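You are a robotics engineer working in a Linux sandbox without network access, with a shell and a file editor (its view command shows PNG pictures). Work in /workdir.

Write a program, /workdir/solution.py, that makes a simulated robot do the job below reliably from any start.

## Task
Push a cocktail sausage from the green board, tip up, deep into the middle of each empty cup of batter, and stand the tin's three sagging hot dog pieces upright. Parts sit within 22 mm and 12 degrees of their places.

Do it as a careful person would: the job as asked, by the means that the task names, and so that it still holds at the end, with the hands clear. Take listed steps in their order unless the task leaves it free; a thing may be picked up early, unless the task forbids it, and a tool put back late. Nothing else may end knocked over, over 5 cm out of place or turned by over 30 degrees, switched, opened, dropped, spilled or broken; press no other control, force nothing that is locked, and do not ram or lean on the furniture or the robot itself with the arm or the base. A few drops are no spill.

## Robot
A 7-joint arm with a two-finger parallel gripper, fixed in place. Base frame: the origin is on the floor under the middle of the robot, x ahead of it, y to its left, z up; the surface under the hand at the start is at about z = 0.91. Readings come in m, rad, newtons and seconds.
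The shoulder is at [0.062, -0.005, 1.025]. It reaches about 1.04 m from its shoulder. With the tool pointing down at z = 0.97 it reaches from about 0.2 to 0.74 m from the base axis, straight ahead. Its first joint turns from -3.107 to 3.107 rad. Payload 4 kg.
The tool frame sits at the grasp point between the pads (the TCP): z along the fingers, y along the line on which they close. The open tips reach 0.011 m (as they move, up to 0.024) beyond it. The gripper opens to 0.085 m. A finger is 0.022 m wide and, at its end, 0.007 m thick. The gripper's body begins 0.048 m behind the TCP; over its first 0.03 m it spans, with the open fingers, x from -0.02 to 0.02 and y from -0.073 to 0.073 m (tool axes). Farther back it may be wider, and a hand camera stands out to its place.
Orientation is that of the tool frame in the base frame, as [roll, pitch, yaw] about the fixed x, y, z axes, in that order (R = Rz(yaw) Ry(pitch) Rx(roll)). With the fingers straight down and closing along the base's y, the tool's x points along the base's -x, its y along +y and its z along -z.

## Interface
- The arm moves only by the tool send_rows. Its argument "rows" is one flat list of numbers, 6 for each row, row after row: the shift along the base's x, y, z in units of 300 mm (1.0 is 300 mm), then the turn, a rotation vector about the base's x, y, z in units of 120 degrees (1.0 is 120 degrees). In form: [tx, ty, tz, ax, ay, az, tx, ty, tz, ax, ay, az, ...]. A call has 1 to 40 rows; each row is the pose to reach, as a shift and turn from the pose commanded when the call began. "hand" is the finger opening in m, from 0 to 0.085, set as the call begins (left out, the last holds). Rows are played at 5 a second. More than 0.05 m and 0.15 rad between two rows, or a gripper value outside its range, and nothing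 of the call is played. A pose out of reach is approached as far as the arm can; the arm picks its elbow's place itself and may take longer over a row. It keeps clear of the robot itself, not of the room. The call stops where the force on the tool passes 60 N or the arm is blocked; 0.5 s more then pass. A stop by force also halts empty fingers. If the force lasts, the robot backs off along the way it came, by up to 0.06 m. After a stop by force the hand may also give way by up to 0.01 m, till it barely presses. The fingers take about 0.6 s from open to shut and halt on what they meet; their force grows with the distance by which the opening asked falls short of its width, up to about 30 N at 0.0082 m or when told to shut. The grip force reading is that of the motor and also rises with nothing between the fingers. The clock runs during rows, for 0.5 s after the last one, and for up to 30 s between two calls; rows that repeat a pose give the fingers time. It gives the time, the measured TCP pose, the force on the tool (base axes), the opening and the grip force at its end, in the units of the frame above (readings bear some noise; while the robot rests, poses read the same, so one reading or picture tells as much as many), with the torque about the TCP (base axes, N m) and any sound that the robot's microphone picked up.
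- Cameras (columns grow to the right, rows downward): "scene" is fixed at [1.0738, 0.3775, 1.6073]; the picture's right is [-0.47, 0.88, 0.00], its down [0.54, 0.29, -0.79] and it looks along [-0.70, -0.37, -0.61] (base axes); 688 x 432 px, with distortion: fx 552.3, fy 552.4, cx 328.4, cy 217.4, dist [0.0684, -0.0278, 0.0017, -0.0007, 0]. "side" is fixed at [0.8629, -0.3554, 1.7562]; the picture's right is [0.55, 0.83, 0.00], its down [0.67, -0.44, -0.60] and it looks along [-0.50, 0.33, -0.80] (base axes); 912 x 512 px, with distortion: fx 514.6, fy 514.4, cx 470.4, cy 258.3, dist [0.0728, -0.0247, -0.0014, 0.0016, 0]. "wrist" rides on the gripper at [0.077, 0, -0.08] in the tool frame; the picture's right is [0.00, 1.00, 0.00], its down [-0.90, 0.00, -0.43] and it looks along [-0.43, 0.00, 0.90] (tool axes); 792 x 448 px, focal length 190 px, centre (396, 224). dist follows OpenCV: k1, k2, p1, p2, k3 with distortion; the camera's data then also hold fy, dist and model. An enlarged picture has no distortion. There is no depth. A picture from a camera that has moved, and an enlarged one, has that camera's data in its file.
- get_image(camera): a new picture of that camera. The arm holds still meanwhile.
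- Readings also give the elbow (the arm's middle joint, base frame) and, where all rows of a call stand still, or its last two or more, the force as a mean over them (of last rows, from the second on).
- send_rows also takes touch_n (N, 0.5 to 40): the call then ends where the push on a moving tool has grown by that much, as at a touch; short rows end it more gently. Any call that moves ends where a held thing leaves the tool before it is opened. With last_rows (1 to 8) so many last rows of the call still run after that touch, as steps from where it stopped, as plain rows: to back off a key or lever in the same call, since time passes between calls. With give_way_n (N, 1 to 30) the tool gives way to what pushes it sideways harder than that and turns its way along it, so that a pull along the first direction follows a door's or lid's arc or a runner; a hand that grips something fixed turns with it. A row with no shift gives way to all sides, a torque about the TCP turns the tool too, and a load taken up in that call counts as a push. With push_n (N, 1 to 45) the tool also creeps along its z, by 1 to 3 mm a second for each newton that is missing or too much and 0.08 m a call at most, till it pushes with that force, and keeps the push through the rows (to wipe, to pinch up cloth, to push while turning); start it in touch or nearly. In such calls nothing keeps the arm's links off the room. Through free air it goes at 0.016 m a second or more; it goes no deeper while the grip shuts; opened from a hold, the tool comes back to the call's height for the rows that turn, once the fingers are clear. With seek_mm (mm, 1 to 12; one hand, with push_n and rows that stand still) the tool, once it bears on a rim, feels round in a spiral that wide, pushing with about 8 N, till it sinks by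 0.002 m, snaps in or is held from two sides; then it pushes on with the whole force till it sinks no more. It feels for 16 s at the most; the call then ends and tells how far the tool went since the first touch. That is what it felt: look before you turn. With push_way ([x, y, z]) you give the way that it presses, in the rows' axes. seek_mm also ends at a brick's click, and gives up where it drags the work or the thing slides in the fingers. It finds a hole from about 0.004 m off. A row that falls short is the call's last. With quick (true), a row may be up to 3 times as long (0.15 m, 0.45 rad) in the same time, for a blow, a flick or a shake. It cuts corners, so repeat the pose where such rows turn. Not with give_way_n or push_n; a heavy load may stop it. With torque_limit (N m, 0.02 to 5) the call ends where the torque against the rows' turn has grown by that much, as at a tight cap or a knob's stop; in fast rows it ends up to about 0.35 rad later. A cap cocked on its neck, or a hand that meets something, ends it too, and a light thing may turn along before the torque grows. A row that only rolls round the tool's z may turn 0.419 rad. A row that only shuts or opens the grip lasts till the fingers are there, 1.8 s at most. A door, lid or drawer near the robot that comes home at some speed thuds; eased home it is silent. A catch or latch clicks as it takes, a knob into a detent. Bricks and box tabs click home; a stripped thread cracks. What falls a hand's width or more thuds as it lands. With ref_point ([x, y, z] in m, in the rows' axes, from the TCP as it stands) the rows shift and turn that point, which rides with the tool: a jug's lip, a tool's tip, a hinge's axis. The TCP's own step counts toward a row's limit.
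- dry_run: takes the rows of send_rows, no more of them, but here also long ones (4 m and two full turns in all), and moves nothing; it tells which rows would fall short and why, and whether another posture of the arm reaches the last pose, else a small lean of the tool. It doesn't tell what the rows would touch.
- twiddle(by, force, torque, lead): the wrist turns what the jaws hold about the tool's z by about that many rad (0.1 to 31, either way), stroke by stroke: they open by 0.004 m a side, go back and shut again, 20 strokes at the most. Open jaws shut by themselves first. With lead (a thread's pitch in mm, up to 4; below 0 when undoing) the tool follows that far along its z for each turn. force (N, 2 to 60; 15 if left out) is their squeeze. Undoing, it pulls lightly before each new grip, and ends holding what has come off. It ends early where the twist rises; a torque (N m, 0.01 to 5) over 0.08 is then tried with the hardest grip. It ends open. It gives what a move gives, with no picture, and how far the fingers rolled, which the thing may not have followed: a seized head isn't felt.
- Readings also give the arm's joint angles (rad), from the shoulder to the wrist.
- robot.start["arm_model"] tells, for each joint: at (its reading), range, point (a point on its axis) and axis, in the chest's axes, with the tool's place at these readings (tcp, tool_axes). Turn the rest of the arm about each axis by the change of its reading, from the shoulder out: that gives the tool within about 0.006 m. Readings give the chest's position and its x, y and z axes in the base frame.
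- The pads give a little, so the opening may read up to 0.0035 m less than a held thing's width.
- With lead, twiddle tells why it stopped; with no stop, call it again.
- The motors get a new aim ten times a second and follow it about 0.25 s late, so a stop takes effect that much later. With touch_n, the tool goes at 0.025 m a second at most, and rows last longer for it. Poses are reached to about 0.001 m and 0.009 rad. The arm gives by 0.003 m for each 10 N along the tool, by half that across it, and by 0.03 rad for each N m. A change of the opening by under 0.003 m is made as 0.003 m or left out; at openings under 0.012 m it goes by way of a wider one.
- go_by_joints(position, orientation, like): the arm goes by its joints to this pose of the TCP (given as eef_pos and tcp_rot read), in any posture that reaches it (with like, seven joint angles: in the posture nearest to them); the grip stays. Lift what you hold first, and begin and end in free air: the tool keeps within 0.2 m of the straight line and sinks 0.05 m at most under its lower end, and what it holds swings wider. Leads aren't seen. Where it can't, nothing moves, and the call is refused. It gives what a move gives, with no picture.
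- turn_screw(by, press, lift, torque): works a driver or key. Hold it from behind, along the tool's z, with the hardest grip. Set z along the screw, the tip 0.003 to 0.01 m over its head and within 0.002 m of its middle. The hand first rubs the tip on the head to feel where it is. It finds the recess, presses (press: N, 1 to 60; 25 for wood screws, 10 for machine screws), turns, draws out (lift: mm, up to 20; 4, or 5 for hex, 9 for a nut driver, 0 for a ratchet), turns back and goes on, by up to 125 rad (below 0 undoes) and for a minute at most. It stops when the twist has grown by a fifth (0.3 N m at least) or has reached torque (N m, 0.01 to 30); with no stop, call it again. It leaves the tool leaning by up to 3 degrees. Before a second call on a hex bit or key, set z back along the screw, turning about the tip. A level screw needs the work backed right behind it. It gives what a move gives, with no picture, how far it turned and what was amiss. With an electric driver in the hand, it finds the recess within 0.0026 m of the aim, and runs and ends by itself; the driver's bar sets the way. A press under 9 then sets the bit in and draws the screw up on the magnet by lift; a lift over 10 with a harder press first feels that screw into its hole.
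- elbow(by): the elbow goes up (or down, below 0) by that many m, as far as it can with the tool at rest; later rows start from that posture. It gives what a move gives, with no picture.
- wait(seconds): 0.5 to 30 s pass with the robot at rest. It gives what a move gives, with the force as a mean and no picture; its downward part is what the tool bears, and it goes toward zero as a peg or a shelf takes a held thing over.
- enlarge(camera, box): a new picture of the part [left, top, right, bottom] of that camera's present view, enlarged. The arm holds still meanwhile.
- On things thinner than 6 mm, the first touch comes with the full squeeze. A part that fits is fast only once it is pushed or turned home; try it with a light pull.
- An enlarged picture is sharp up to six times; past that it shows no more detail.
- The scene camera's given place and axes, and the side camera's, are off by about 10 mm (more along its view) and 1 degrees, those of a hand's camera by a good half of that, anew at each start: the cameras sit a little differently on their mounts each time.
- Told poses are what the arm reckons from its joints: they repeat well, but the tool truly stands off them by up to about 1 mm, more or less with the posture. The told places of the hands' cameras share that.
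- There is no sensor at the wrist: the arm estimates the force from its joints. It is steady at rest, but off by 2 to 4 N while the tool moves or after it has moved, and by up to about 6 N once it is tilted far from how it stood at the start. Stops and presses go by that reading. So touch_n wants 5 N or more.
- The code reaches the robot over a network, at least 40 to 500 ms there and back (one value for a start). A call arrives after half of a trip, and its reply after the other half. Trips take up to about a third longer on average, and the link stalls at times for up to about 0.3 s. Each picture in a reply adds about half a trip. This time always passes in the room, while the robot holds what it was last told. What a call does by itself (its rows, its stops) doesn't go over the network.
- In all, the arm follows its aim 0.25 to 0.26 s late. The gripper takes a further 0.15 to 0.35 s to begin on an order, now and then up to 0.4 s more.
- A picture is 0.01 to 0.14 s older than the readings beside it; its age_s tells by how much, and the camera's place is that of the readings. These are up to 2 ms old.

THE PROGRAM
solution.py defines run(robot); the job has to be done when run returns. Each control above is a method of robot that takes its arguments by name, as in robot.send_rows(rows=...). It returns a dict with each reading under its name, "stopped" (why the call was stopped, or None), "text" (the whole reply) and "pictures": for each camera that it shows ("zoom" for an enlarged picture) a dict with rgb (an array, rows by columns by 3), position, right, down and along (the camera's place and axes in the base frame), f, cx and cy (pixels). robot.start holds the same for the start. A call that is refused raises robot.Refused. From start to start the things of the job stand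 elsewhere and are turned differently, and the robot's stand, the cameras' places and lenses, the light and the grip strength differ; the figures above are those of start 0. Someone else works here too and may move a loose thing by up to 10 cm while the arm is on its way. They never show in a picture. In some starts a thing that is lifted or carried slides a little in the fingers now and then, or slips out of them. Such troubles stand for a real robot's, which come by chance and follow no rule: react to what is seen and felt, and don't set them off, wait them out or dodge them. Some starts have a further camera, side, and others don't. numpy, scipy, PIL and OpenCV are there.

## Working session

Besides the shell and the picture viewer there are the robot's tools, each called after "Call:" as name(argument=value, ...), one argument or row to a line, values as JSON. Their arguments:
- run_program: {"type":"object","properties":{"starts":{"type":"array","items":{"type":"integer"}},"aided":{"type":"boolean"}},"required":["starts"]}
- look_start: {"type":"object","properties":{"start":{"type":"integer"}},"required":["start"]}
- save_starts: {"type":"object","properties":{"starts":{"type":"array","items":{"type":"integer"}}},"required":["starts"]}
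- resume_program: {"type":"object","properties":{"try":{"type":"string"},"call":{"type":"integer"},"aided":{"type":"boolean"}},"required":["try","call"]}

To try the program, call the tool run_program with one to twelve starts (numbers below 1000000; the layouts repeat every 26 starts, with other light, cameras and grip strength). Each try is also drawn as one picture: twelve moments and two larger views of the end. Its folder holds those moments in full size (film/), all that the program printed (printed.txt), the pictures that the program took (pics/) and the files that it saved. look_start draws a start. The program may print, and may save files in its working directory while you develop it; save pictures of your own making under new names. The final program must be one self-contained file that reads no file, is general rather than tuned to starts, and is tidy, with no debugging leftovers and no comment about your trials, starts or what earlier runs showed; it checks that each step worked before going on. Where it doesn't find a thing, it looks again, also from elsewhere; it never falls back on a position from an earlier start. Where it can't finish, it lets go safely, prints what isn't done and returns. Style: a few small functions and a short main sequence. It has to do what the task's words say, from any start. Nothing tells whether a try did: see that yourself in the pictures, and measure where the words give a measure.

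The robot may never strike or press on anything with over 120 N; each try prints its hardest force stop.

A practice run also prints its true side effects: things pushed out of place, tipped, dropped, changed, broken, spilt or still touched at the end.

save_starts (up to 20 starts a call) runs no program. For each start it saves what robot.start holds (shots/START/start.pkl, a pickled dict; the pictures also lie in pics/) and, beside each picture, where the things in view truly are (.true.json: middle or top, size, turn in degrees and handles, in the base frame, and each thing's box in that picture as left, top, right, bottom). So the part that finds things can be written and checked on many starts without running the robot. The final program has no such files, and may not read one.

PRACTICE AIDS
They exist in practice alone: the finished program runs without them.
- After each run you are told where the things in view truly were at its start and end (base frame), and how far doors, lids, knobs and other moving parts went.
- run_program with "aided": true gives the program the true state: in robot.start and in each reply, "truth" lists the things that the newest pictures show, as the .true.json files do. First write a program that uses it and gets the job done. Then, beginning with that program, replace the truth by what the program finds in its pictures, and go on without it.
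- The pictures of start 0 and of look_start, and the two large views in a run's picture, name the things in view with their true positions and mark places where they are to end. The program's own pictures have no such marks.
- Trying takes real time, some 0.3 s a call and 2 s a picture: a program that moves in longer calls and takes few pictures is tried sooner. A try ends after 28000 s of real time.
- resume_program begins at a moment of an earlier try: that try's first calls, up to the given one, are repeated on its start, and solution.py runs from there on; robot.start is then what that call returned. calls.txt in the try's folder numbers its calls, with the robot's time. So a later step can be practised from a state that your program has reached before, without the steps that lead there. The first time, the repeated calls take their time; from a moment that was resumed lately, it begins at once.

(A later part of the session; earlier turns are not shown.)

```bash
cd /workdir; cat > tmp/lst.py <<'E'
import json,glob,pickle,numpy as np,os
for s in sorted(int(x) for x in os.listdir('shots')):
    th={}
    for f in glob.glob(f'shots/{s}/pics/*.true.json'):
        for t in json.load(open(f))['things']:
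            th[(t['name'],tuple(t['centre']))]=t
    d=pickle.load(open(f'shots/{s}/start.pkl','rb'))
    print('--',s, d['eef_pos'], d['tcp_rot'], list(d['pictures']), 'f',d['pictures']['wrist']['f'])
    ss=[t for t in th.values() if t['name']=='cocktail sausage']
    print('   ',len(ss),' '.join(f"({t['centre'][0]:.2f},{t['centre'][1]:.2f}|r{np.hypot(*t['centre'][:2]):.2f}{'' if t['tilt']==0 else ' T%d'%t['tilt']})" for t in ss))
    P=np.array([t['centre'][:2] for t in ss]); D=np.linalg.norm(P[:,None]-P[None],axis=2)+np.eye(len(P)); 
    print('    mind %.3f'%D.min(), {tuple(t['size']) for t in ss}, [(t['centre'],t['yaw'],t['tilt']) for t in th.values() if t['name']=='hot dog piece' and t['tilt']==45])
E
python3 tmp/lst.py
```

```text
-- 0 [0.333, 0.1744, 1.1416] [3.141, 0.0, -3.14] ['scene', 'wrist', 'side'] f 190.0
    9 (0.34,-0.26|r0.43) (0.59,-0.12|r0.60) (0.52,-0.16|r0.54) (0.71,-0.19|r0.73) (0.60,-0.16|r0.62) (0.69,0.11|r0.70) (0.66,-0.07|r0.66) (0.33,-0.06|r0.34) (0.65,0.07|r0.65)
    mind 0.045 {(0.02, 0.02, 0.046)} [([0.454, 0.273, 0.942], 174.0, 45)]
-- 1 [0.4294, -0.1645, 1.1406] [-3.141, -0.002, 3.141] ['scene', 'wrist', 'side'] f 190.0
    9 (0.64,-0.02|r0.64) (0.57,-0.14|r0.59) (0.35,-0.29|r0.46) (0.48,-0.16|r0.51) (0.30,-0.13|r0.32) (0.35,-0.18|r0.40) (0.54,-0.17|r0.56) (0.68,0.10|r0.68) (0.67,-0.17|r0.69)
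    mind 0.050 {(0.02, 0.02, 0.046)} [([0.404, 0.273, 0.942], 174.0, 45)]
-- 2 [0.2931, 0.2356, 1.1953] [3.141, 0.0, 3.142] ['scene', 'wrist', 'side'] f 190.0
    9 (0.54,0.12|r0.55) (0.57,-0.03|r0.57) (0.58,0.14|r0.60) (0.64,0.42|r0.77) (0.43,0.04|r0.43) (0.59,0.08|r0.59) (0.47,0.00|r0.47) (0.62,0.48|r0.78) (0.66,0.28|r0.72)
    mind 0.047 {(0.02, 0.02, 0.046)} [([0.234, 0.408, 0.942], -141.0, 45)]
-- 3 [0.3763, 0.0203, 1.1408] [3.141, 0.002, 3.14] ['scene', 'wrist', 'side'] f 190.0
    9 (0.55,0.14|r0.56) (0.53,-0.02|r0.53) (0.71,0.39|r0.81) (0.55,0.40|r0.68) (0.41,0.09|r0.42) (0.63,0.35|r0.72) (0.64,0.18|r0.66) (0.64,0.24|r0.68) (0.47,0.54|r0.71)
    mind 0.060 {(0.02, 0.02, 0.046)} [([0.199, 0.443, 0.942], -141.0, 45)]
-- 4 [0.1355, 0.351, 1.1409] [-3.141, 0.0, 3.14] ['scene', 'wrist', 'side'] f 190.0
    9 (0.59,0.06|r0.59) (0.55,0.23|r0.60) (0.60,0.26|r0.65) (0.45,0.10|r0.46) (0.55,0.16|r0.57) (0.50,0.57|r0.76) (0.58,0.01|r0.58) (0.71,0.45|r0.84) (0.64,0.42|r0.76)
    mind 0.045 {(0.02, 0.02, 0.046)} [([0.234, 0.479, 0.942], -141.0, 45)]
-- 5 [0.2678, 0.264, 1.1409] [3.141, 0.0, 3.14] ['scene', 'wrist', 'side'] f 190.0
    9 (0.49,0.04|r0.49 T90) (0.54,0.29|r0.61) (0.49,0.17|r0.52) (0.44,0.50|r0.66) (0.56,0.20|r0.59) (0.47,0.01|r0.47) (0.20,0.27|r0.34) (0.60,0.39|r0.72) (0.65,0.29|r0.71)
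    mind 0.040 {(0.02, 0.02, 0.046)} [([0.164, 0.479, 0.942], -141.0, 45)]
-- 6 [0.3767, 0.2635, 1.1414] [-3.142, 0.0, -3.142] ['scene', 'wrist', 'side'] f 190.0
    9 (0.45,0.10|r0.46) (0.54,0.19|r0.57) (0.73,0.43|r0.85) (0.73,0.32|r0.80) (0.55,0.23|r0.60) (0.58,0.18|r0.61) (0.61,0.37|r0.71) (0.65,0.30|r0.71) (0.66,0.23|r0.70)
    mind 0.043 {(0.02, 0.02, 0.046)} [([0.234, 0.479, 0.942], -141.0, 45)]
-- 7 [0.0929, 0.3647, 1.1411] [3.14, 0.0, 3.142] ['scene', 'wrist', 'side'] f 190.0
    9 (0.46,0.16|r0.49) (0.64,0.42|r0.77) (0.44,0.20|r0.48) (0.49,0.13|r0.51) (0.47,0.43|r0.64) (0.59,0.23|r0.63) (0.47,0.02|r0.47) (0.74,0.34|r0.81) (0.65,0.31|r0.72)
    mind 0.039 {(0.02, 0.02, 0.046)} [([0.164, 0.479, 0.942], -141.0, 45)]
-- 8 [0.3653, 0.0906, 1.1796] [-3.142, 0.002, 3.142] ['scene', 'wrist', 'side'] f 190.0
    9 (0.65,-0.33|r0.73) (0.42,-0.22|r0.47) (0.62,-0.07|r0.62) (0.66,-0.22|r0.69) (0.69,-0.28|r0.75) (0.32,-0.23|r0.40) (0.33,-0.36|r0.49) (0.50,-0.26|r0.56) (0.69,-0.05|r0.70)
    mind 0.060 {(0.02, 0.02, 0.046)} [([0.404, 0.173, 0.942], 174.0, 45)]
-- 9 [0.2553, 0.2766, 1.1413] [3.141, 0.0, -3.141] ['scene', 'wrist', 'side'] f 190.0
    9 (0.63,0.26|r0.68) (0.58,0.53|r0.78) (0.49,0.05|r0.50) (0.55,0.17|r0.58) (0.46,0.10|r0.47) (0.57,0.02|r0.57) (0.61,0.30|r0.68) (0.51,0.45|r0.68) (0.64,0.32|r0.72)
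    mind 0.040 {(0.02, 0.02, 0.046)} [([0.234, 0.479, 0.942], -141.0, 45)]
-- 10 [0.3744, 0.0332, 1.1841] [3.142, -0.002, -3.142] ['scene', 'wrist', 'side'] f 190.0
    9 (0.60,0.01|r0.60) (0.24,-0.02|r0.24) (0.28,0.04|r0.28) (0.53,0.20|r0.57) (0.38,0.03|r0.38) (0.60,0.18|r0.63) (0.37,0.12|r0.39) (0.51,0.10|r0.52 T90) (0.55,0.27|r0.62)
    mind 0.072 {(0.02, 0.02, 0.046)} [([0.304, 0.523, 0.942], 174.0, 45)]
-- 11 [0.1495, 0.3449, 1.2019] [3.138, 0.002, -3.142] ['scene', 'wrist', 'side'] f 190.0
    9 (0.68,0.28|r0.74) (0.53,0.23|r0.58) (0.35,0.07|r0.35) (0.47,0.41|r0.62) (0.46,-0.01|r0.46) (0.41,0.02|r0.41) (0.54,0.39|r0.66) (0.53,0.33|r0.63) (0.66,0.37|r0.75)
    mind 0.056 {(0.02, 0.02, 0.046)} [([0.128, 0.443, 0.942], -141.0, 45)]
-- 12 [0.272, 0.26, 1.1634] [-3.142, 0.0, 3.141] ['scene', 'wrist', 'side'] f 190.0
    9 (0.51,0.50|r0.72) (0.68,0.32|r0.75 T90) (0.60,0.19|r0.63) (0.56,0.01|r0.56) (0.51,0.14|r0.52) (0.54,0.42|r0.69) (0.56,0.12|r0.58) (0.65,0.24|r0.69) (0.59,0.04|r0.59)
    mind 0.044 {(0.02, 0.02, 0.046)} [([0.234, 0.479, 0.942], -141.0, 45)]
-- 13 [0.1517, 0.3436, 1.2023] [-3.141, 0.0, -3.141] ['scene', 'wrist', 'side'] f 190.0
    9 (0.39,0.22|r0.45) (0.51,0.57|r0.76) (0.39,0.09|r0.40) (0.46,0.44|r0.63) (0.55,0.44|r0.70) (0.48,0.32|r0.58) (0.57,0.29|r0.64) (0.54,0.22|r0.58) (0.40,0.52|r0.65)
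    mind 0.077 {(0.02, 0.02, 0.046)} [([0.128, 0.514, 0.942], -141.0, 45)]
-- 14 [0.1031, 0.3619, 1.185] [3.141, 0.002, -3.14] ['scene', 'wrist', 'side'] f 190.0
    9 (0.44,0.04|r0.44 T90) (0.59,0.23|r0.64) (0.60,0.47|r0.76) (0.55,0.27|r0.61) (0.41,0.11|r0.42) (0.56,0.20|r0.60) (0.52,0.17|r0.55) (0.54,0.37|r0.65) (0.51,0.22|r0.55)
    mind 0.041 {(0.02, 0.02, 0.046)} [([0.164, 0.479, 0.942], -141.0, 45)]
-- 15 [0.2232, 0.3029, 1.1939] [3.14, 0.0, -3.14] ['scene', 'wrist', 'side'] f 190.0
    9 (0.52,-0.15|r0.54) (0.61,-0.07|r0.62) (0.68,-0.22|r0.72) (0.66,0.02|r0.66) (0.64,-0.18|r0.66) (0.49,-0.21|r0.54) (0.32,-0.15|r0.35) (0.34,-0.27|r0.44) (0.55,-0.19|r0.58)
    mind 0.049 {(0.02, 0.02, 0.046)} [([0.404, 0.273, 0.942], 174.0, 45)]
-- 16 [0.376, 0.0173, 1.186] [-3.141, 0.0, -3.141] ['scene', 'wrist', 'side'] f 190.0
    9 (0.47,0.01|r0.47) (0.49,-0.07|r0.49) (0.62,0.24|r0.66 T90) (0.50,0.11|r0.51) (0.59,0.15|r0.61) (0.55,0.43|r0.70) (0.44,-0.04|r0.44) (0.74,0.32|r0.81) (0.55,0.13|r0.57)
    mind 0.043 {(0.02, 0.02, 0.046)} [([0.199, 0.373, 0.942], -141.0, 45)]
-- 17 [0.3547, 0.1253, 1.1413] [-3.141, 0.0, 3.141] ['scene', 'wrist', 'side'] f 190.0
    9 (0.51,0.07|r0.51) (0.40,0.15|r0.43 T90) (0.53,0.59|r0.79) (0.50,0.54|r0.74) (0.54,0.10|r0.55) (0.64,0.43|r0.77) (0.47,0.20|r0.51) (0.59,0.35|r0.68) (0.61,0.24|r0.66)
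    mind 0.047 {(0.02, 0.02, 0.046)} [([0.199, 0.514, 0.942], -141.0, 45)]
-- 18 [0.3355, 0.1699, 1.1409] [-3.142, 0.0, -3.141] ['scene', 'wrist', 'side'] f 190.0
    9 (0.29,-0.20|r0.35) (0.68,-0.23|r0.71) (0.50,-0.22|r0.55) (0.61,0.10|r0.62) (0.74,-0.13|r0.75) (0.63,-0.10|r0.64) (0.69,-0.13|r0.70) (0.58,0.06|r0.59) (0.35,-0.16|r0.38)
    mind 0.050 {(0.02, 0.02, 0.046)} [([0.404, 0.273, 0.942], 174.0, 45)]
-- 19 [0.3579, 0.1145, 1.1406] [3.141, -0.002, -3.14] ['scene', 'wrist', 'side'] f 190.0
    9 (0.51,0.15|r0.54) (0.54,0.10|r0.55) (0.49,0.11|r0.50) (0.54,0.03|r0.54 T90) (0.57,0.54|r0.79) (0.65,0.38|r0.75) (0.61,0.24|r0.65) (0.43,0.10|r0.44) (0.49,0.00|r0.49)
    mind 0.051 {(0.02, 0.02, 0.046)} [([0.199, 0.443, 0.942], -141.0, 45)]
-- 20 [0.3794, 0.2587, 1.1687] [-3.141, 0.0, -3.142] ['scene', 'wrist', 'side'] f 190.0
    9 (0.45,-0.15|r0.47) (0.28,-0.22|r0.36) (0.32,-0.28|r0.43) (0.58,0.12|r0.59) (0.29,-0.17|r0.34) (0.64,-0.19|r0.67) (0.64,-0.27|r0.70) (0.48,-0.18|r0.52) (0.56,-0.18|r0.59)
    mind 0.043 {(0.02, 0.02, 0.046)} [([0.404, 0.273, 0.942], 174.0, 45)]
-- 21 [0.1272, 0.354, 1.2018] [3.141, 0.0, 3.14] ['scene', 'wrist', 'side'] f 190.0
    9 (0.55,-0.07|r0.56) (0.58,0.15|r0.60) (0.54,0.14|r0.56) (0.58,-0.03|r0.58) (0.84,0.24|r0.87) (0.69,0.44|r0.82) (0.64,0.21|r0.68) (0.67,0.40|r0.78) (0.49,0.06|r0.49)
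    mind 0.045 {(0.02, 0.02, 0.046)} [([0.234, 0.408, 0.942], -141.0, 45)]
-- 22 [0.118, 0.3572, 1.1414] [3.141, 0.0, -3.142] ['scene', 'wrist', 'side'] f 190.0
    9 (0.42,0.11|r0.44) (0.63,0.29|r0.69 T90) (0.52,-0.01|r0.52) (0.61,0.52|r0.80) (0.52,0.12|r0.53) (0.45,0.09|r0.46) (0.48,0.17|r0.51) (0.37,0.10|r0.39) (0.58,0.21|r0.62)
    mind 0.041 {(0.02, 0.02, 0.046)} [([0.199, 0.443, 0.942], -141.0, 45)]
-- 23 [0.3641, -0.0966, 1.1765] [-3.141, 0.0, 3.14] ['scene', 'wrist', 'side'] f 190.0
    9 (0.50,-0.02|r0.50) (0.56,0.12|r0.57) (0.69,0.39|r0.80) (0.46,0.12|r0.47) (0.45,0.04|r0.46) (0.62,0.30|r0.69 T90) (0.54,0.00|r0.54) (0.52,0.41|r0.66) (0.54,0.18|r0.57)
    mind 0.046 {(0.02, 0.02, 0.046)} [([0.199, 0.443, 0.942], -141.0, 45)]
-- 24 [0.3068, -0.2179, 1.2279] [3.142, -0.002, 3.141] ['scene', 'wrist', 'side'] f 190.0
    9 (0.42,-0.12|r0.44) (0.44,-0.17|r0.47) (0.59,-0.09|r0.60) (0.64,-0.11|r0.64) (0.39,-0.17|r0.43) (0.72,-0.06|r0.72) (0.64,-0.15|r0.65) (0.68,-0.13|r0.69) (0.79,0.05|r0.79)
    mind 0.042 {(0.02, 0.02, 0.046)} [([0.504, 0.323, 0.942], 174.0, 45)]
-- 25 [0.279, -0.2517, 1.1413] [3.141, 0.0, 3.14] ['scene', 'wrist', 'side'] f 190.0
    9 (0.38,-0.14|r0.41) (0.40,-0.27|r0.48) (0.72,-0.03|r0.72) (0.60,-0.20|r0.63) (0.66,-0.08|r0.67) (0.44,-0.17|r0.47) (0.44,-0.21|r0.49) (0.77,0.10|r0.77) (0.33,-0.03|r0.33)
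    mind 0.044 {(0.02, 0.02, 0.046)} [([0.454, 0.273, 0.942], 174.0, 45)]
-- 26 [0.374, -0.043, 1.1928] [-3.141, 0.0, -3.14] ['scene', 'wrist', 'side'] f 190.0
    9 (0.34,-0.26|r0.43) (0.59,-0.12|r0.60) (0.52,-0.16|r0.54) (0.71,-0.19|r0.73) (0.60,-0.16|r0.62) (0.69,0.11|r0.70) (0.66,-0.07|r0.66) (0.33,-0.06|r0.34) (0.65,0.07|r0.65)
    mind 0.045 {(0.02, 0.02, 0.046)} [([0.454, 0.273, 0.942], 174.0, 45)]
-- 27 [0.2834, 0.2472, 1.2542] [3.141, 0.0, 3.14] ['scene', 'wrist', 'side'] f 190.0
    9 (0.64,-0.02|r0.64) (0.57,-0.14|r0.59) (0.35,-0.29|r0.46) (0.48,-0.16|r0.51) (0.30,-0.13|r0.32) (0.35,-0.18|r0.40) (0.54,-0.17|r0.56) (0.68,0.10|r0.68) (0.67,-0.17|r0.69)
    mind 0.050 {(0.02, 0.02, 0.046)} [([0.404, 0.273, 0.942], 174.0, 45)]
-- 28 [0.0912, 0.3659, 1.1411] [3.138, 0.0, -3.14] ['scene', 'wrist', 'side'] f 190.0
    9 (0.54,0.12|r0.55) (0.57,-0.03|r0.57) (0.58,0.14|r0.60) (0.64,0.42|r0.77) (0.43,0.04|r0.43) (0.59,0.08|r0.59) (0.47,0.00|r0.47) (0.62,0.48|r0.78) (0.66,0.28|r0.72)
    mind 0.047 {(0.02, 0.02, 0.046)} [([0.234, 0.408, 0.942], -141.0, 45)]
-- 31 [0.3596, 0.1111, 1.1749] [-3.141, 0.0, 3.14] ['scene', 'wrist', 'side'] f 190.0
    9 (0.49,0.04|r0.49 T90) (0.54,0.29|r0.61) (0.49,0.17|r0.52) (0.44,0.50|r0.66) (0.56,0.20|r0.59) (0.47,0.01|r0.47) (0.20,0.27|r0.34) (0.60,0.39|r0.72) (0.65,0.29|r0.71)
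    mind 0.040 {(0.02, 0.02, 0.046)} [([0.164, 0.479, 0.942], -141.0, 45)]
-- 36 [0.3609, 0.1073, 1.1996] [3.141, 0.0, 3.141] ['scene', 'wrist', 'side'] f 190.0
    9 (0.60,0.01|r0.60) (0.24,-0.02|r0.24) (0.28,0.04|r0.28) (0.53,0.20|r0.57) (0.38,0.03|r0.38) (0.60,0.18|r0.63) (0.37,0.12|r0.39) (0.51,0.10|r0.52 T90) (0.55,0.27|r0.62)
    mind 0.072 {(0.02, 0.02, 0.046)} [([0.304, 0.523, 0.942], 174.0, 45)]
```

```bash
cd /workdir; cat > tmp/base.py <<'E'
import numpy as np, cv2, pickle
from scipy.spatial.transform import Rotation as Rot
DOWN=np.diag([-1.,1.,-1.])
def pose(r): return np.array(r['eef_pos']), Rot.from_euler('xyz',r['tcp_rot']).as_matrix()
def rz(a): return Rot.from_euler('z',a).as_matrix()
def rv(v): return Rot.from_rotvec(v).as_matrix()
class A:
    def __init__(s,robot): s.robot=robot; s.r=robot.start; s.log=[]
    def move(s,p,R=None,hand=None,step=0.045,astep=0.14,hold=0,**kw):
        p0,R0=pose(s.r); R=R0 if R is None else R
        d=np.array(p)-p0; w=Rot.from_matrix(R@R0.T).as_rotvec()
        n=int(max(1,np.ceil(np.linalg.norm(d)/step),np.ceil(np.linalg.norm(w)/astep)))
        rows=[np.r_[d*t/0.3,w*t/np.radians(120)] for t in np.arange(1,n+1)/n]
        rows+= [rows[-1]]*hold
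        if hand is not None: kw['hand']=hand
        s.r=s.robot.send_rows(rows=[float(x) for x in np.concatenate(rows)],**kw)
        p1,R1=pose(s.r)
        print('t %.1f'%s.r['time'],'p',p1,'err',np.round((p1-p)*1000,1),'ang %.1f'%np.degrees(Rot.from_matrix(R1@R.T).magnitude()),'F',s.r['contact_force'],'w',s.r['gripper_width'],s.r['grasp_force'],s.r['stopped'] or '', list(s.r.get('pictures',{})))
        return s.r
    def pic(s,cam='wrist'):
        r=s.robot.get_image(camera=cam); s.log.append(r); return r
    def zoom(s,box,cam='wrist'):
        r=s.robot.enlarge(camera=cam,box=[int(b) for b in box]); s.log.append(r); return r
def proj(c,P):
    d=np.array(P)-c['position']; z=d@c['along']
    return np.array([c['cx']+c['f']*(d@c['right'])/z, c['cy']+c['f']*(d@c['down'])/z]).T
E
cat tmp/base.py > solution.py; cat >> solution.py <<'E'
def run(robot):
    a=A(robot)
    for t in robot.start['truth']: print(t)
    a.move([0.50,0.30,1.12],DOWN)
    print(a.r['text'])
    r=a.pic(); print(r['text']); c=r['pictures']['wrist']
    r=a.zoom([246,90,546,300]); print(r['text']); print({k:(v if k!='rgb' else v.shape) for k,v in r['pictures']['zoom'].items()})
    a.move([0.42,0.33,1.04],DOWN)
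    r=a.pic(); c=r['pictures']['wrist']
    for P in ([0.385,0.378,0.945],[0.46,0.378,0.945],[0.46,0.3,0.945]):
        u,v=proj(c,P); r=a.zoom([u-66,v-50,u+66,v+50]); print({k:(v if k!='rgb' else v.shape) for k,v in r['pictures']['zoom'].items()})
    for cam in ('scene','side'):
        c=robot.start['pictures'][cam]
        u,v=proj(c,[0.43,0.34,0.94]); r=a.zoom([u-70,v-45,u+70,v+45],cam);print({k:(v if k!='rgb' else v.shape) for k,v in r['pictures']['zoom'].items()})
    a.move([0.52,-0.164,1.04],DOWN)
    a.move([0.519,-0.164,1.0],DOWN)
    r=a.pic(); c=r['pictures']['wrist']
    u,v=proj(c,[0.519,-0.164,0.942]); r=a.zoom([u-66,v-50,u+66,v+50])
    pickle.dump(a.log,open('log.pkl','wb'))
E
```

```text
(no output)
```

Call:
run_program(
  starts=[0],
  aided=true,
)

```text
start 0: the program ran to its end; ended at 13 s after 14 calls; force stops 0; side effects: none; picture: runs/004_start0/film.png
truly, at the start (base frame, m): cocktail sausage middle [0.337, -0.26, 0.933], turned 117.0 degrees; cocktail sausage middle [0.592, -0.119, 0.942], turned 134.0 degrees; cocktail sausage middle [0.519, -0.164, 0.942], turned -10.0 degrees; cocktail sausage middle [0.709, -0.19, 0.933], turned 136.0 degrees; cocktail sausage middle [0.6, -0.163, 0.942], turned 108.0 degrees; cocktail sausage middle [0.688, 0.108, 0.933], turned -56.0 degrees; cocktail sausage middle [0.66, -0.075, 0.933], turned -116.0 degrees; cocktail sausage middle [0.334, -0.057, 0.933], turned 31.0 degrees; cocktail sausage middle [0.647, 0.069, 0.933], turned 88.0 degrees; hot dog piece middle [0.365, 0.376, 0.94], turned -152.0 degrees; hot dog piece middle [0.441, 0.377, 0.944], turned 142.0 degrees; hot dog piece middle [0.454, 0.273, 0.942], turned 174.0 degrees; hot dog piece middle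 [0.422, 0.064, 0.92], turned -164.0 degrees; hot dog piece middle [0.464, 0.309, 0.943], turned 8.0 degrees; hot dog piece middle [0.445, 0.055, 0.921], turned 16.0 degrees; hot dog piece middle [0.458, 0.053, 0.921], turned 17.0 degrees
truly, at the end (base frame, m): cocktail sausage middle [0.337, -0.26, 0.933], turned 117.0 degrees; cocktail sausage middle [0.592, -0.119, 0.942], turned 134.0 degrees; cocktail sausage middle [0.519, -0.164, 0.942], turned -10.0 degrees; cocktail sausage middle [0.709, -0.19, 0.933], turned 136.0 degrees; cocktail sausage middle [0.6, -0.163, 0.942], turned 108.0 degrees; cocktail sausage middle [0.688, 0.108, 0.933], turned -56.0 degrees; cocktail sausage middle [0.66, -0.075, 0.933], turned -116.0 degrees; cocktail sausage middle [0.334, -0.057, 0.933], turned 31.0 degrees; cocktail sausage middle [0.647, 0.069, 0.933], turned 88.0 degrees; hot dog piece middle [0.365, 0.376, 0.94], turned -152.0 degrees; hot dog piece middle [0.441, 0.377, 0.944], turned 142.0 degrees; hot dog piece middle [0.454, 0.273, 0.942], turned 174.0 degrees; prep board middle [0.496, -0.174, 0.914], turned 0.0 degrees; fork middle [0.53, -0.275, 0.921], turned 8.0 degrees; hot dog piece middle [0.476, -0.005, 0.921], turned -164.0 degrees; hot dog piece middle [0.487, 0.001, 0.921], turned -163.0 degrees
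06], 'yaw': 17.0, 'tilt': 90, 'foot_top_z': [0.911, 0.931]}
t 2.4 p [0.4999 0.3    1.1208] err [-0.1  0.   0.8] ang 0.1 F [0.5, 0.5, -0.1] w 0.0852 0.0  []
time: 2.4
eef_pos: [0.4999, 0.3, 1.1208]
tcp_rot: [3.141, 0.0, -3.14]
contact_force: [0.5, 0.5, -0.1]
torque: [-0.1, 0.07, -0.06]
gripper_width: 0.0852
grasp_force: 0.0
joint angles: [0.517, 0.564, -0.178, 0.859, 0.096, 1.726, 2.491]
elbow: [0.2571, 0.1059, 1.3809]
joints allow a turn about the tool's z of: [5.934, -0.698]
chest position: [0.0001, -0.0, 1.0249]
chest axes: [[1.0, 0.0, 0.0], [0.0, 1.0, 0.0], [0.0, 0.0, 1.0]]
taken
2.13 times; it has an f, cx and cy of its own
{'position': array([0.4228, 0.3003, 1.2001]), 'right': array([-3.1e-03,  1.0e+00, -3.0e-04]), 'down': array([0.9023, 0.0029, 0.4311]), 'along': array([ 0.4311,  0.001 , -0.9023]), 'f': 405.3, 'cx': 396.0, 'cy': 285.9, 'age_s': 0.039, 'rgb': (448, 792, 3)}
t 4.9 p [0.4204 0.3299 1.0388] err [ 0.4 -0.1 -1.2] ang 0.1 F [0.6, 0.2, -0.5] w 0.0852 0.0  []
{'position': array([0.3435, 0.3304, 1.1186]), 'right': array([-2.9e-03,  1.0e+00, -8.0e-04]), 'down': array([0.9024, 0.0029, 0.431 ]), 'along': array([ 4.310e-01,  6.000e-04, -9.024e-01]), 'f': 851.2, 'cx': 167.5, 'cy': 407.7, 'age_s': 0.046, 'rgb': (448, 792, 3)}
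{'position': array([0.3435, 0.3304, 1.1186]), 'right': array([-2.9e-03,  1.0e+00, -7.0e-04]), 'down': array([0.9024, 0.0029, 0.4311]), 'along': array([ 4.311e-01,  6.000e-04, -9.024e-01]), 'f': 851.2, 'cx': 203.4, 'cy': 98.6, 'age_s': 0.04, 'rgb': (448, 792, 3)}
{'position': array([0.3435, 0.3304, 1.1186]), 'right': array([-2.9e-03,  1.0e+00, -7.0e-04]), 'down': array([0.9023, 0.0029, 0.4311]), 'along': array([ 4.311e-01,  6.000e-04, -9.023e-01]), 'f': 851.2, 'cx': 525.9, 'cy': 103.0, 'age_s': 0.037, 'rgb': (448, 792, 3)}
{'position': array([1.0738, 0.3775, 1.6073]), 'right': array([-0.4699,  0.8827,  0.    ]), 'down': array([ 0.5418,  0.2884, -0.7895]), 'along': array([-0.6969, -0.371 , -0.6137]), 'f': 2666.6, 'cx': -471.3, 'cy': -288.1, 'age_s': 0.073, 'rgb': (433, 688, 3)}
{'position': array([ 0.8629, -0.3554,  1.7562]), 'right': array([0.5525, 0.8335, 0.    ]), 'down': array([ 0.6698, -0.4439, -0.5952]), 'along': array([-0.4961,  0.3288, -0.8036]), 'f': 2949.4, 'cx': -441.7, 'cy': 559.8, 'age_s': 0.061, 'rgb': (514, 912, 3)}
t 10.4 p [ 0.5196 -0.1626  1.0398] err [-0.4  1.4 -0.2] ang 0.2 F [0.2, 0.3, -0.7] w 0.0852 0.0  []
t 12.1 p [ 0.5189 -0.1652  1.0004] err [-0.1 -1.2  0.4] ang 0.3 F [-0.6, -0.9, -0.5] w 0.0852 0.0  []
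```

```bash
cd /workdir; ls -R runs/004_start0; cat runs/004_start0/calls.txt; cat runs/004_start0/pics/*zoom.json | head -c 600
```

```text
runs/004_start0:
calls.txt
film
film.png
log.pkl
pics
printed.txt
solution.py

runs/004_start0/film:
00_0s.png
01_0s.png
02_5s.png
03_5s.png
04_5s.png
05_5s.png
06_10s.png
07_10s.png
08_10s.png
09_10s.png
10_13s.png
11_13s.png

runs/004_start0/pics:
000_scene.json
000_scene.png
000_side.json
000_side.png
000_wrist.json
000_wrist.png
002_wrist.json
002_wrist.png
003_zoom.json
003_zoom.png
005_wrist.json
005_wrist.png
007_zoom.json
007_zoom.png
008_zoom.json
008_zoom.png
009_zoom.json
009_zoom.png
010_zoom.json
010_zoom.png
011_zoom.json
011_zoom.png
015_wrist.json
015_wrist.png
016_zoom.json
016_zoom.png
1 2.4 s send_rows
2 2.6 s get_image
3 2.8 s enlarge
4 4.9 s send_rows
5 5.1 s get_image
6 5.3 s enlarge
7 5.6 s enlarge
8 5.8 s enlarge
9 6.1 s enlarge
10 6.4 s enlarge
11 10.4 s send_rows
12 12.1 s send_rows
13 12.2 s get_image
14 12.4 s enlarge
{"position": [0.4228, 0.3003, 1.2001], "right": [-0.0031, 1.0, -0.0003], "down": [0.9023, 0.0029, 0.4311], "along": [0.4311, 0.001, -0.9023], "f": 405.3, "cx": 396.0, "cy": 285.9, "age_s": 0.039}{"position": [0.3435, 0.3304, 1.1186], "right": [-0.0029, 1.0, -0.0008], "down": [0.9024, 0.0029, 0.431], "along": [0.431, 0.0006, -0.9024], "f": 851.2, "cx": 167.5, "cy": 407.7, "age_s": 0.046}{"position": [0.3435, 0.3304, 1.1186], "right": [-0.0029, 1.0, -0.0007], "down": [0.9024, 0.0029, 0.4311], "along": [0.4311, 0.0006, -0.9024], "f": 851.2, "cx": 203.4, "cy": 98.6, "age_s": 0.04}{"position": [0.3
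```

View /workdir/runs/004_start0/film.png

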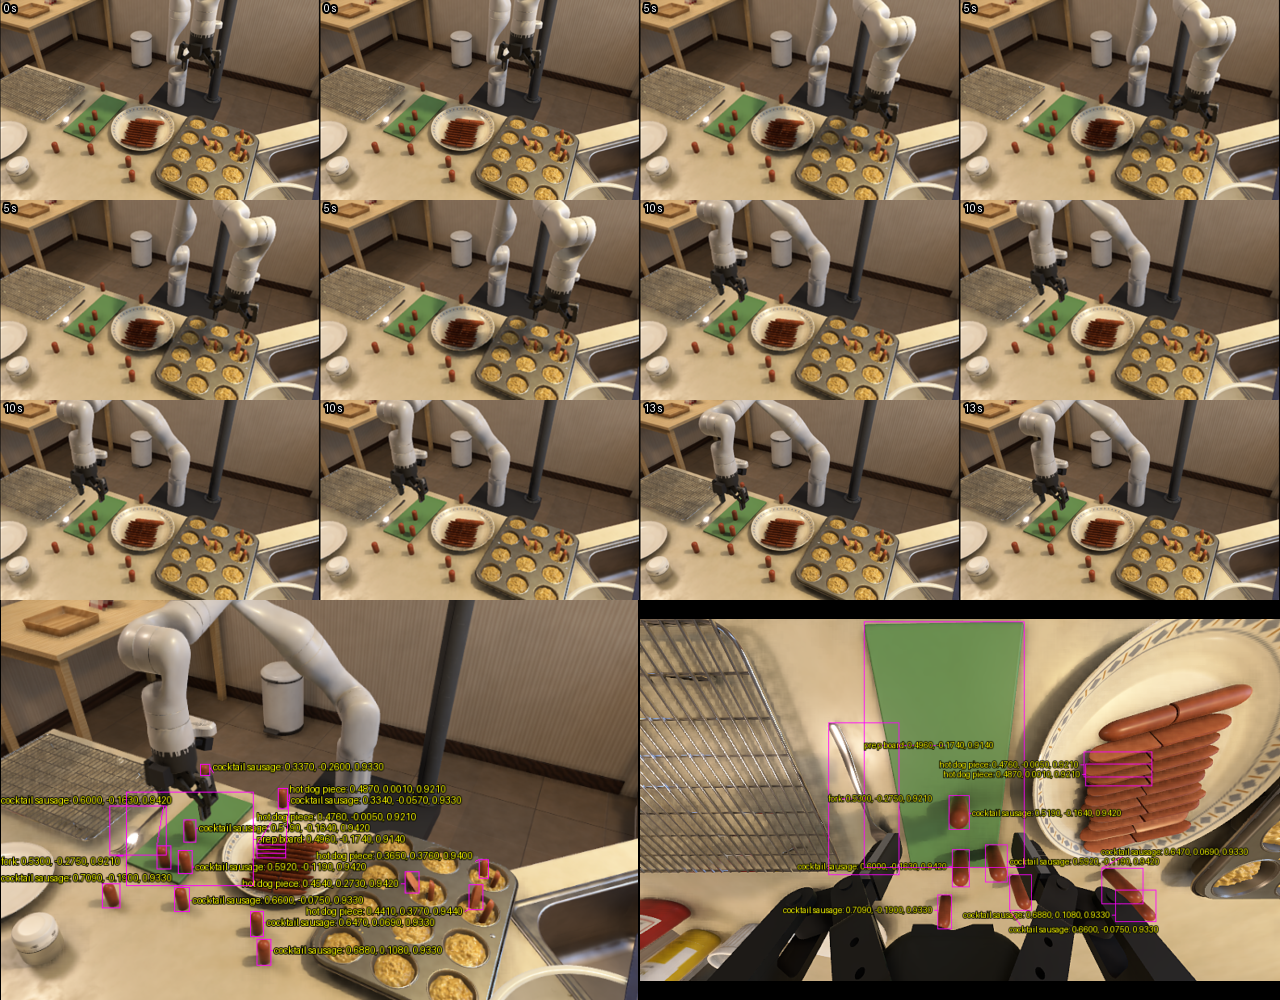

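```bash
cd /workdir; cat > tmp/mont.py <<'E'
import sys
from PIL import Image, ImageDraw
def mont(files,out,cols=2,W=792,H=448):
    rows=(len(files)+cols-1)//cols
    m=Image.new('RGB',(W*cols,H*rows))
    for i,f in enumerate(files):
        im=Image.open(f).convert('RGB') if isinstance(f,str) else Image.fromarray(f)
        s=min(W/im.width,H/im.height); im=im.resize((int(im.width*s),int(im.height*s)),Image.LANCZOS)
        if isinstance(f,str): ImageDraw.Draw(im).text((3,3),f.split('/')[-1],fill=(0,255,255))
        m.paste(im,((i%cols)*W,(i//cols)*H))
    m.save(out)
if __name__=='__main__':
    cols=int(sys.argv[1]); W=int(sys.argv[2]); mont(sys.argv[3:],'/workdir/tmp/m.png',cols,W,int(W*448/792))
E
cd runs/004_start0/pics; python3 /workdir/tmp/mont.py 2 792 003_zoom.png 005_wrist.png 007_zoom.png 008_zoom.png 009_zoom.png 010_zoom.png 011_zoom.png 016_zoom.png
```

```text
(no output)
```

View /workdir/tmp/m.png

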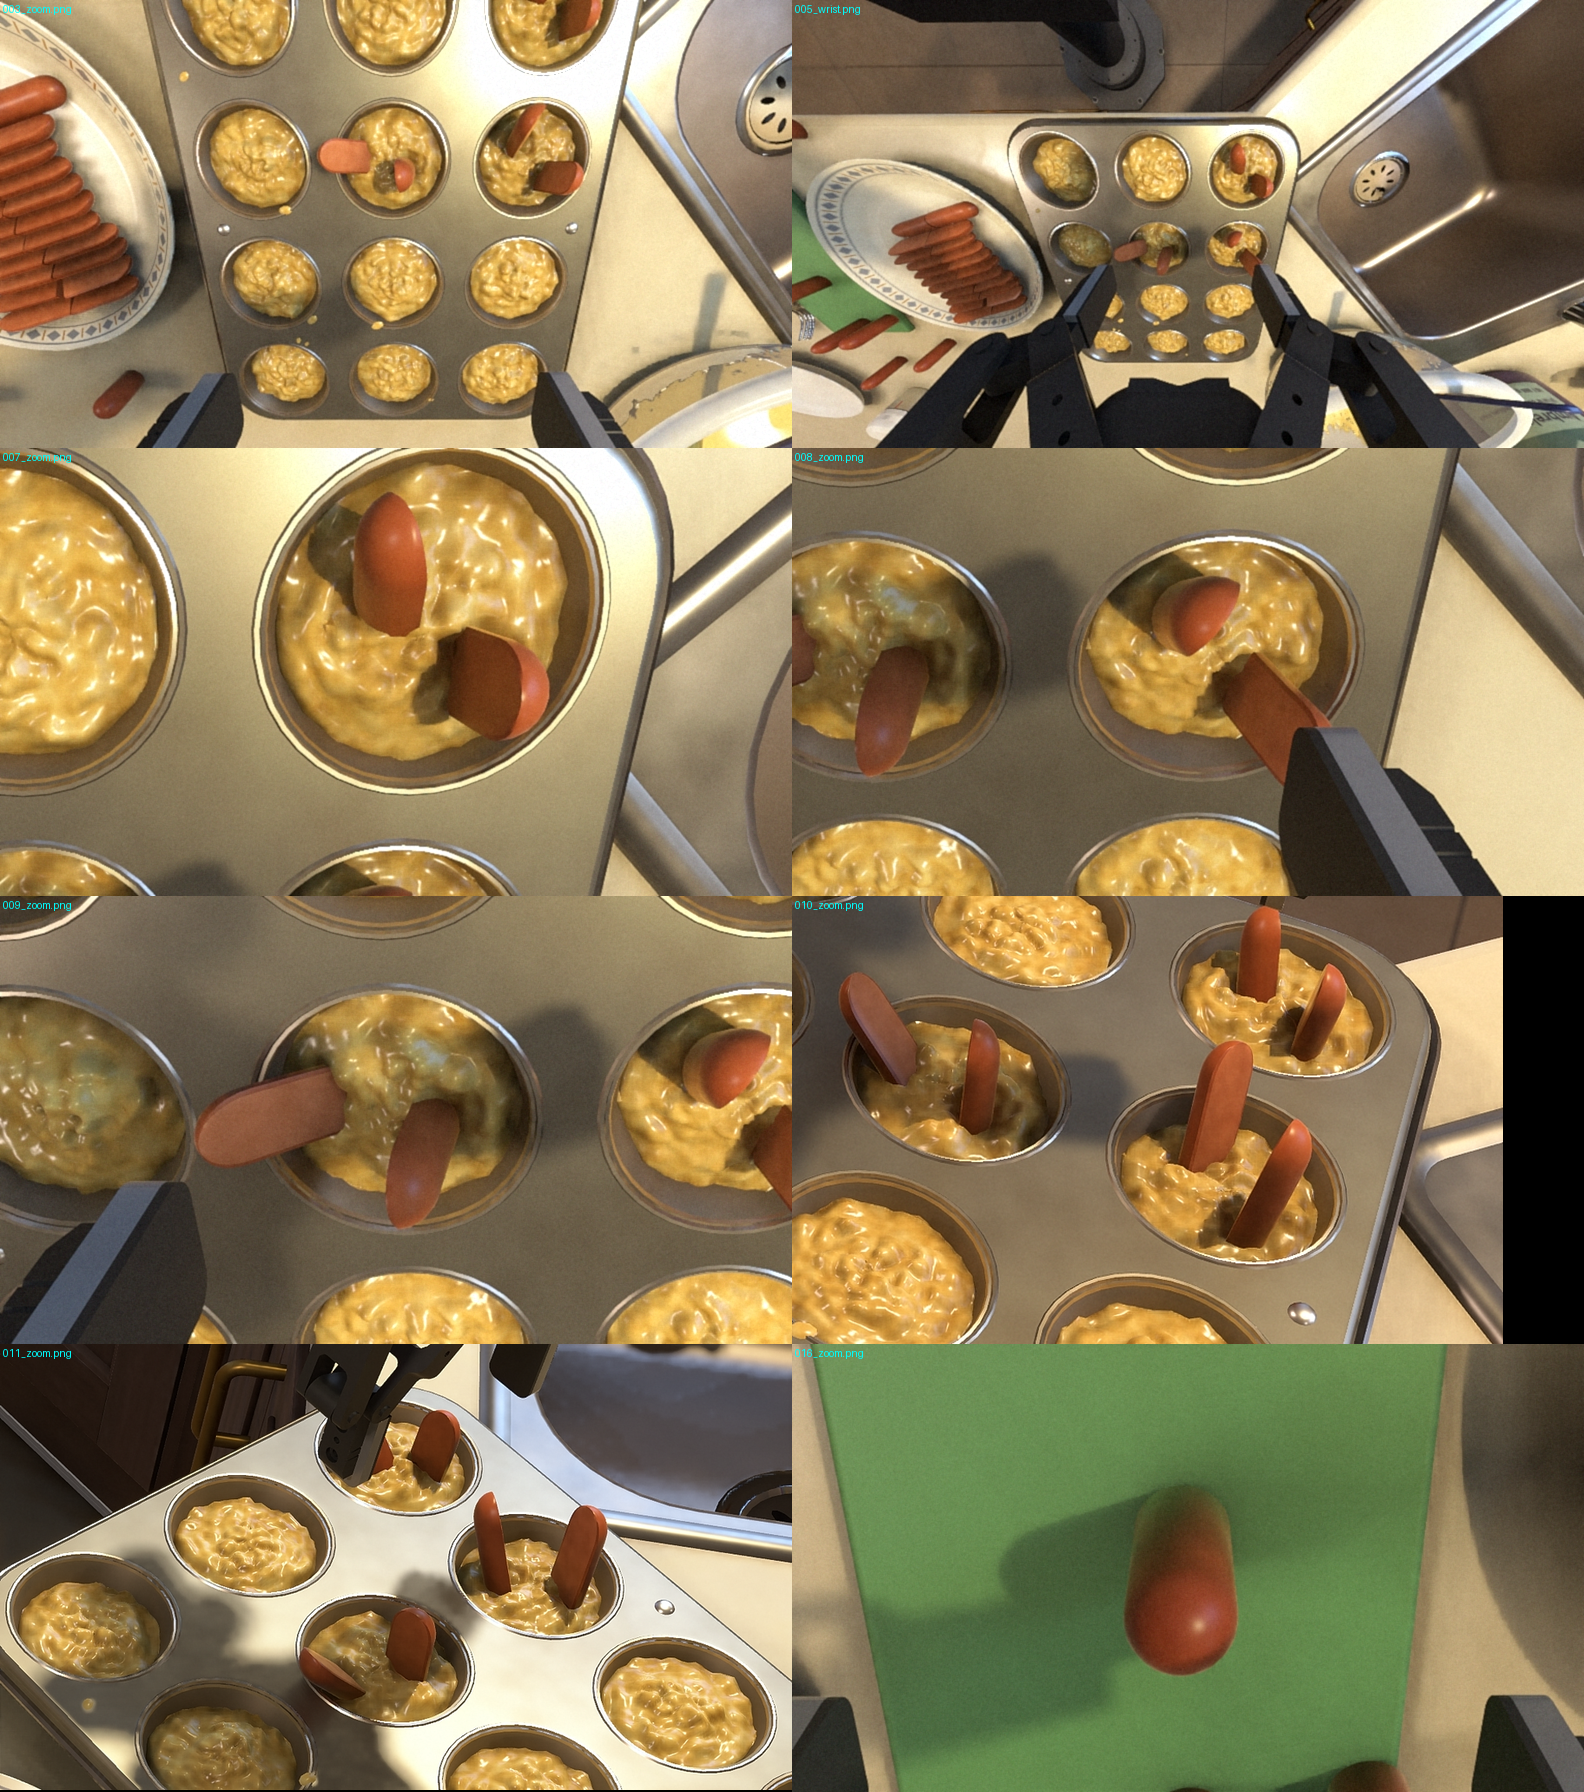

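```bash
cd /workdir; cat > tmp/t1.py <<'E'
import json,numpy as np
c={k:np.array(v) for k,v in json.load(open('runs/004_start0/pics/003_zoom.json')).items()}
def bp(c,u,v,z):
    d=c['along']+c['right']*(u-c['cx'])/c['f']+c['down']*(v-c['cy'])/c['f']
    return c['position']+d*(z-c['position'][2])/d[2]
for u,v in [(254,158),(393,157),(534,157),(272,279),(394,279),(515,279),(285,372),(394,372),(500,372),(336,157),(451,157)]:
    print(np.round(bp(c,u,v,0.941),4))
E
python3 tmp/t1.py
cat tmp/base.py > solution.py; cat >> solution.py <<'E'
def truth(a,name,near):
    r=a.pic('wrist')
    ts=[t for t in r['truth'] if t['name']==name and np.linalg.norm(np.array(t['centre'])[:2]-near[:2])<0.05]
    for t in ts: print('   ',{k:v for k,v in t.items() if k not in('box','name')})
def side(a,P,cam='scene',h=40):
    u,v=proj(a.robot.start['pictures'][cam],P); a.zoom([u-h*1.55,v-h,u+h*1.55,v+h],cam)
def run(robot):
    a=A(robot)
    S=np.array([0.519,-0.164,0.965]); C=np.array([0.54,0.222,0.912])
    a.move(S+[0,0,0.06],DOWN,hand=0.045)
    a.move(S+[0,0,0.002],DOWN)
    a.pic()
    for h in (0.024,0.021,0.018,0.015):
        a.move(S+[0,0,0.002],DOWN,hand=h,hold=3)
    side(a,S)
    a.move(S+[0,0,0.07],DOWN)
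    a.pic(); a.zoom([396-66,290-50,396+66,290+50])
    a.move(C+[0,0,0.046+0.06],DOWN)
    truth(a,'cocktail sausage',C)
    for dz in (0.03,0.025,0.02,0.015,0.01,0.006,0.003,0.0,-0.002,-0.004):
        a.move(C+[0,0,0.048+dz],DOWN,hold=2)
        if dz in(0.02,0.01,0.0,-0.004): truth(a,'cocktail sausage',C)
    side(a,C+[0,0,0.03])
    a.move(C+[0,0,0.048-0.002],DOWN,hand=0.035,hold=3)
    truth(a,'cocktail sausage',C)
    a.move(C+[0,0,0.12],DOWN)
    truth(a,'cocktail sausage',C)
    side(a,C+[0,0,0.03])
    robot.wait(seconds=30)
    truth(a,'cocktail sausage',C)
E
```

```text
[0.4596 0.2129 0.941 ]
[0.4587 0.2985 0.941 ]
[0.4585 0.3852 0.941 ]
[0.5415 0.2134 0.941 ]
[0.5412 0.2992 0.941 ]
[0.5409 0.3842 0.941 ]
[0.6221 0.2133 0.941 ]
[0.6218 0.2992 0.941 ]
[0.6216 0.3828 0.941 ]
[0.4588 0.2634 0.941 ]
[0.4586 0.3341 0.941 ]
```

Call:
run_program(
  starts=[0],
  aided=true,
)

```text
start 0: the program ran to its end; ended at 63 s after 35 calls; force stops 0; side effects: none; picture: runs/005_start0/film.png
truly, at the start (base frame, m): cocktail sausage middle [0.337, -0.26, 0.933], turned 117.0 degrees; cocktail sausage middle [0.592, -0.119, 0.942], turned 134.0 degrees; cocktail sausage middle [0.519, -0.164, 0.942], turned -10.0 degrees; cocktail sausage middle [0.709, -0.19, 0.933], turned 136.0 degrees; cocktail sausage middle [0.6, -0.163, 0.942], turned 108.0 degrees; cocktail sausage middle [0.688, 0.108, 0.933], turned -56.0 degrees; cocktail sausage middle [0.66, -0.075, 0.933], turned -116.0 degrees; cocktail sausage middle [0.334, -0.057, 0.933], turned 31.0 degrees; cocktail sausage middle [0.647, 0.069, 0.933], turned 88.0 degrees; hot dog piece middle [0.365, 0.376, 0.94], turned -152.0 degrees; hot dog piece middle [0.441, 0.377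, 0.944], turned 142.0 degrees; hot dog piece middle [0.454, 0.273, 0.942], turned 174.0 degrees; hot dog piece middle [0.422, 0.064, 0.92], turned -164.0 degrees; hot dog piece middle [0.464, 0.309, 0.943], turned 8.0 degrees; hot dog piece middle [0.445, 0.055, 0.921], turned 16.0 degrees; hot dog piece middle [0.458, 0.053, 0.921], turned 17.0 degrees
truly, at the end (base frame, m): cocktail sausage middle [0.337, -0.26, 0.933], turned 117.0 degrees; cocktail sausage middle [0.592, -0.119, 0.942], turned 134.0 degrees; cocktail sausage middle [0.541, 0.223, 0.936], turned -10.0 degrees; cocktail sausage middle [0.709, -0.19, 0.933], turned 136.0 degrees; cocktail sausage middle [0.6, -0.163, 0.942], turned 108.0 degrees; cocktail sausage middle [0.688, 0.108, 0.933], turned -56.0 degrees; cocktail sausage middle [0.66, -0.075, 0.933], turned -116.0 degrees; cocktail sausage middle [0.334, -0.057, 0.933], turned 31.0 degrees; cocktail sausage middle [0.647, 0.069, 0.933], turned 88.0 degrees; hot dog piece middle [0.365, 0.377, 0.94], turned -152.0 degrees; hot dog piece middle [0.44, 0.378, 0.944], turned 143.0 degrees; hot dog piece middle [0.454, 0.274, 0.942], turned 175.0 degrees; muffin tin middle [0.5, 0.302, 0.925], turned 0.0 degrees; hot dog piece middle [0.464, 0.31, 0.943], turned 8.0 degrees; hot dog piece middle [0.557, 0.083, 0.923], turned 16.0 degrees; hot dog piece middle [0.528, 0.079, 0.921], turned 18.0 degrees
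1  0.2] ang 0.5 F [0.7, -0.1, -0.1] w 0.0197 3.0  []
t 10.7 p [ 0.5189 -0.1641  0.9672] err [-0.1 -0.1  0.2] ang 0.1 F [0.1, 0.2, 1.8] w 0.0192 11.7  []
t 12.0 p [ 0.5191 -0.1634  1.0347] err [ 0.1  0.6 -0.3] ang 0.4 F [-0.2, 0.1, -1.1] w 0.0192 11.4  []
t 14.9 p [0.5405 0.2214 1.0172] err [ 0.5 -0.6 -0.8] ang 0.2 F [-1.0, -1.2, -0.6] w 0.0192 10.9  []
    {'centre': [0.54, 0.222, 0.992], 'size': [0.02, 0.02, 0.046], 'yaw': -10.0, 'tilt': 1, 'foot_top_z': [0.969, 1.015]}
t 16.4 p [0.5398 0.2225 0.9904] err [-0.2  0.5  0.4] ang 0.3 F [-0.3, -0.7, -0.3] w 0.0192 11.4  []
t 17.7 p [0.5391 0.2217 0.9853] err [-0.9 -0.3  0.3] ang 0.2 F [0.6, 0.7, -0.8] w 0.0192 11.3  []
t 18.9 p [0.5408 0.2226 0.98  ] err [0.8 0.6 0. ] ang 0.2 F [-0.8, 0.7, -0.1] w 0.0192 11.0  []
    {'centre': [0.541, 0.222, 0.954], 'size': [0.02, 0.02, 0.046], 'yaw': -10.0, 'tilt': 1, 'foot_top_z': [0.931, 0.977]}
t 20.4 p [0.5399 0.2221 0.9749] err [-0.1  0.1 -0.1] ang 0.5 F [-0.4, 0.2, 0.4] w 0.0192 11.9  []
t 21.6 p [0.5403 0.2214 0.9702] err [ 0.3 -0.6  0.2] ang 0.2 F [-0.6, 0.0, 1.0] w 0.0192 11.5  []
    {'centre': [0.541, 0.222, 0.944], 'size': [0.02, 0.02, 0.046], 'yaw': -10.0, 'tilt': 1, 'foot_top_z': [0.921, 0.967]}
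t 23.1 p [0.5398 0.2226 0.9658] err [-0.2  0.6 -0.2] ang 0.2 F [-0.8, 0.2, 0.7] w 0.0192 11.9  []
t 24.4 p [0.5393 0.2218 0.9636] err [-0.7 -0.2  0.6] ang 0.4 F [-0.5, -0.3, 0.3] w 0.0192 10.9  []
t 25.6 p [0.5405 0.2222 0.9604] err [0.5 0.2 0.4] ang 0.1 F [-0.8, -0.7, 2.4] w 0.0192 11.7  []
    {'centre': [0.541, 0.222, 0.935], 'size': [0.02, 0.02, 0.046], 'yaw': -10.0, 'tilt': 0, 'foot_top_z': [0.912, 0.958]}
t 27.1 p [0.5403 0.2221 0.9604] err [0.3 0.1 2.4] ang 0.1 F [0.2, -0.3, 5.4] w 0.0192 12.3  []
t 28.3 p [0.5402 0.2223 0.9602] err [0.2 0.3 4.2] ang 0.2 F [-0.5, -1.1, 13.5] w 0.0192 11.2  []
    {'centre': [0.541, 0.222, 0.935], 'size': [0.02, 0.02, 0.046], 'yaw': -10.0, 'tilt': 0, 'foot_top_z': [0.912, 0.958]}
t 30.2 p [0.5408 0.2187 0.9515] err [ 0.8 -3.3 -6.5] ang 0.4 F [0.0, -3.2, 4.1] w 0.0353 0.0  []
    {'centre': [0.541, 0.222, 0.936], 'size': [0.02, 0.02, 0.046], 'yaw': -10.0, 'tilt': 2, 'foot_top_z': [0.912, 0.959]}
t 31.6 p [0.538  0.2247 1.0306] err [-2.   2.7 -1.4] ang 0.2 F [-0.5, 0.1, -0.6] w 0.0353 0.0  []
    {'centre': [0.541, 0.223, 0.936], 'size': [0.02, 0.02, 0.046], 'yaw': -10.0, 'tilt': 1, 'foot_top_z': [0.913, 0.959]}
    {'centre': [0.541, 0.223, 0.936], 'size': [0.02, 0.02, 0.046], 'yaw': -10.0, 'tilt': 1, 'foot_top_z': [0.913, 0.959]}
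```

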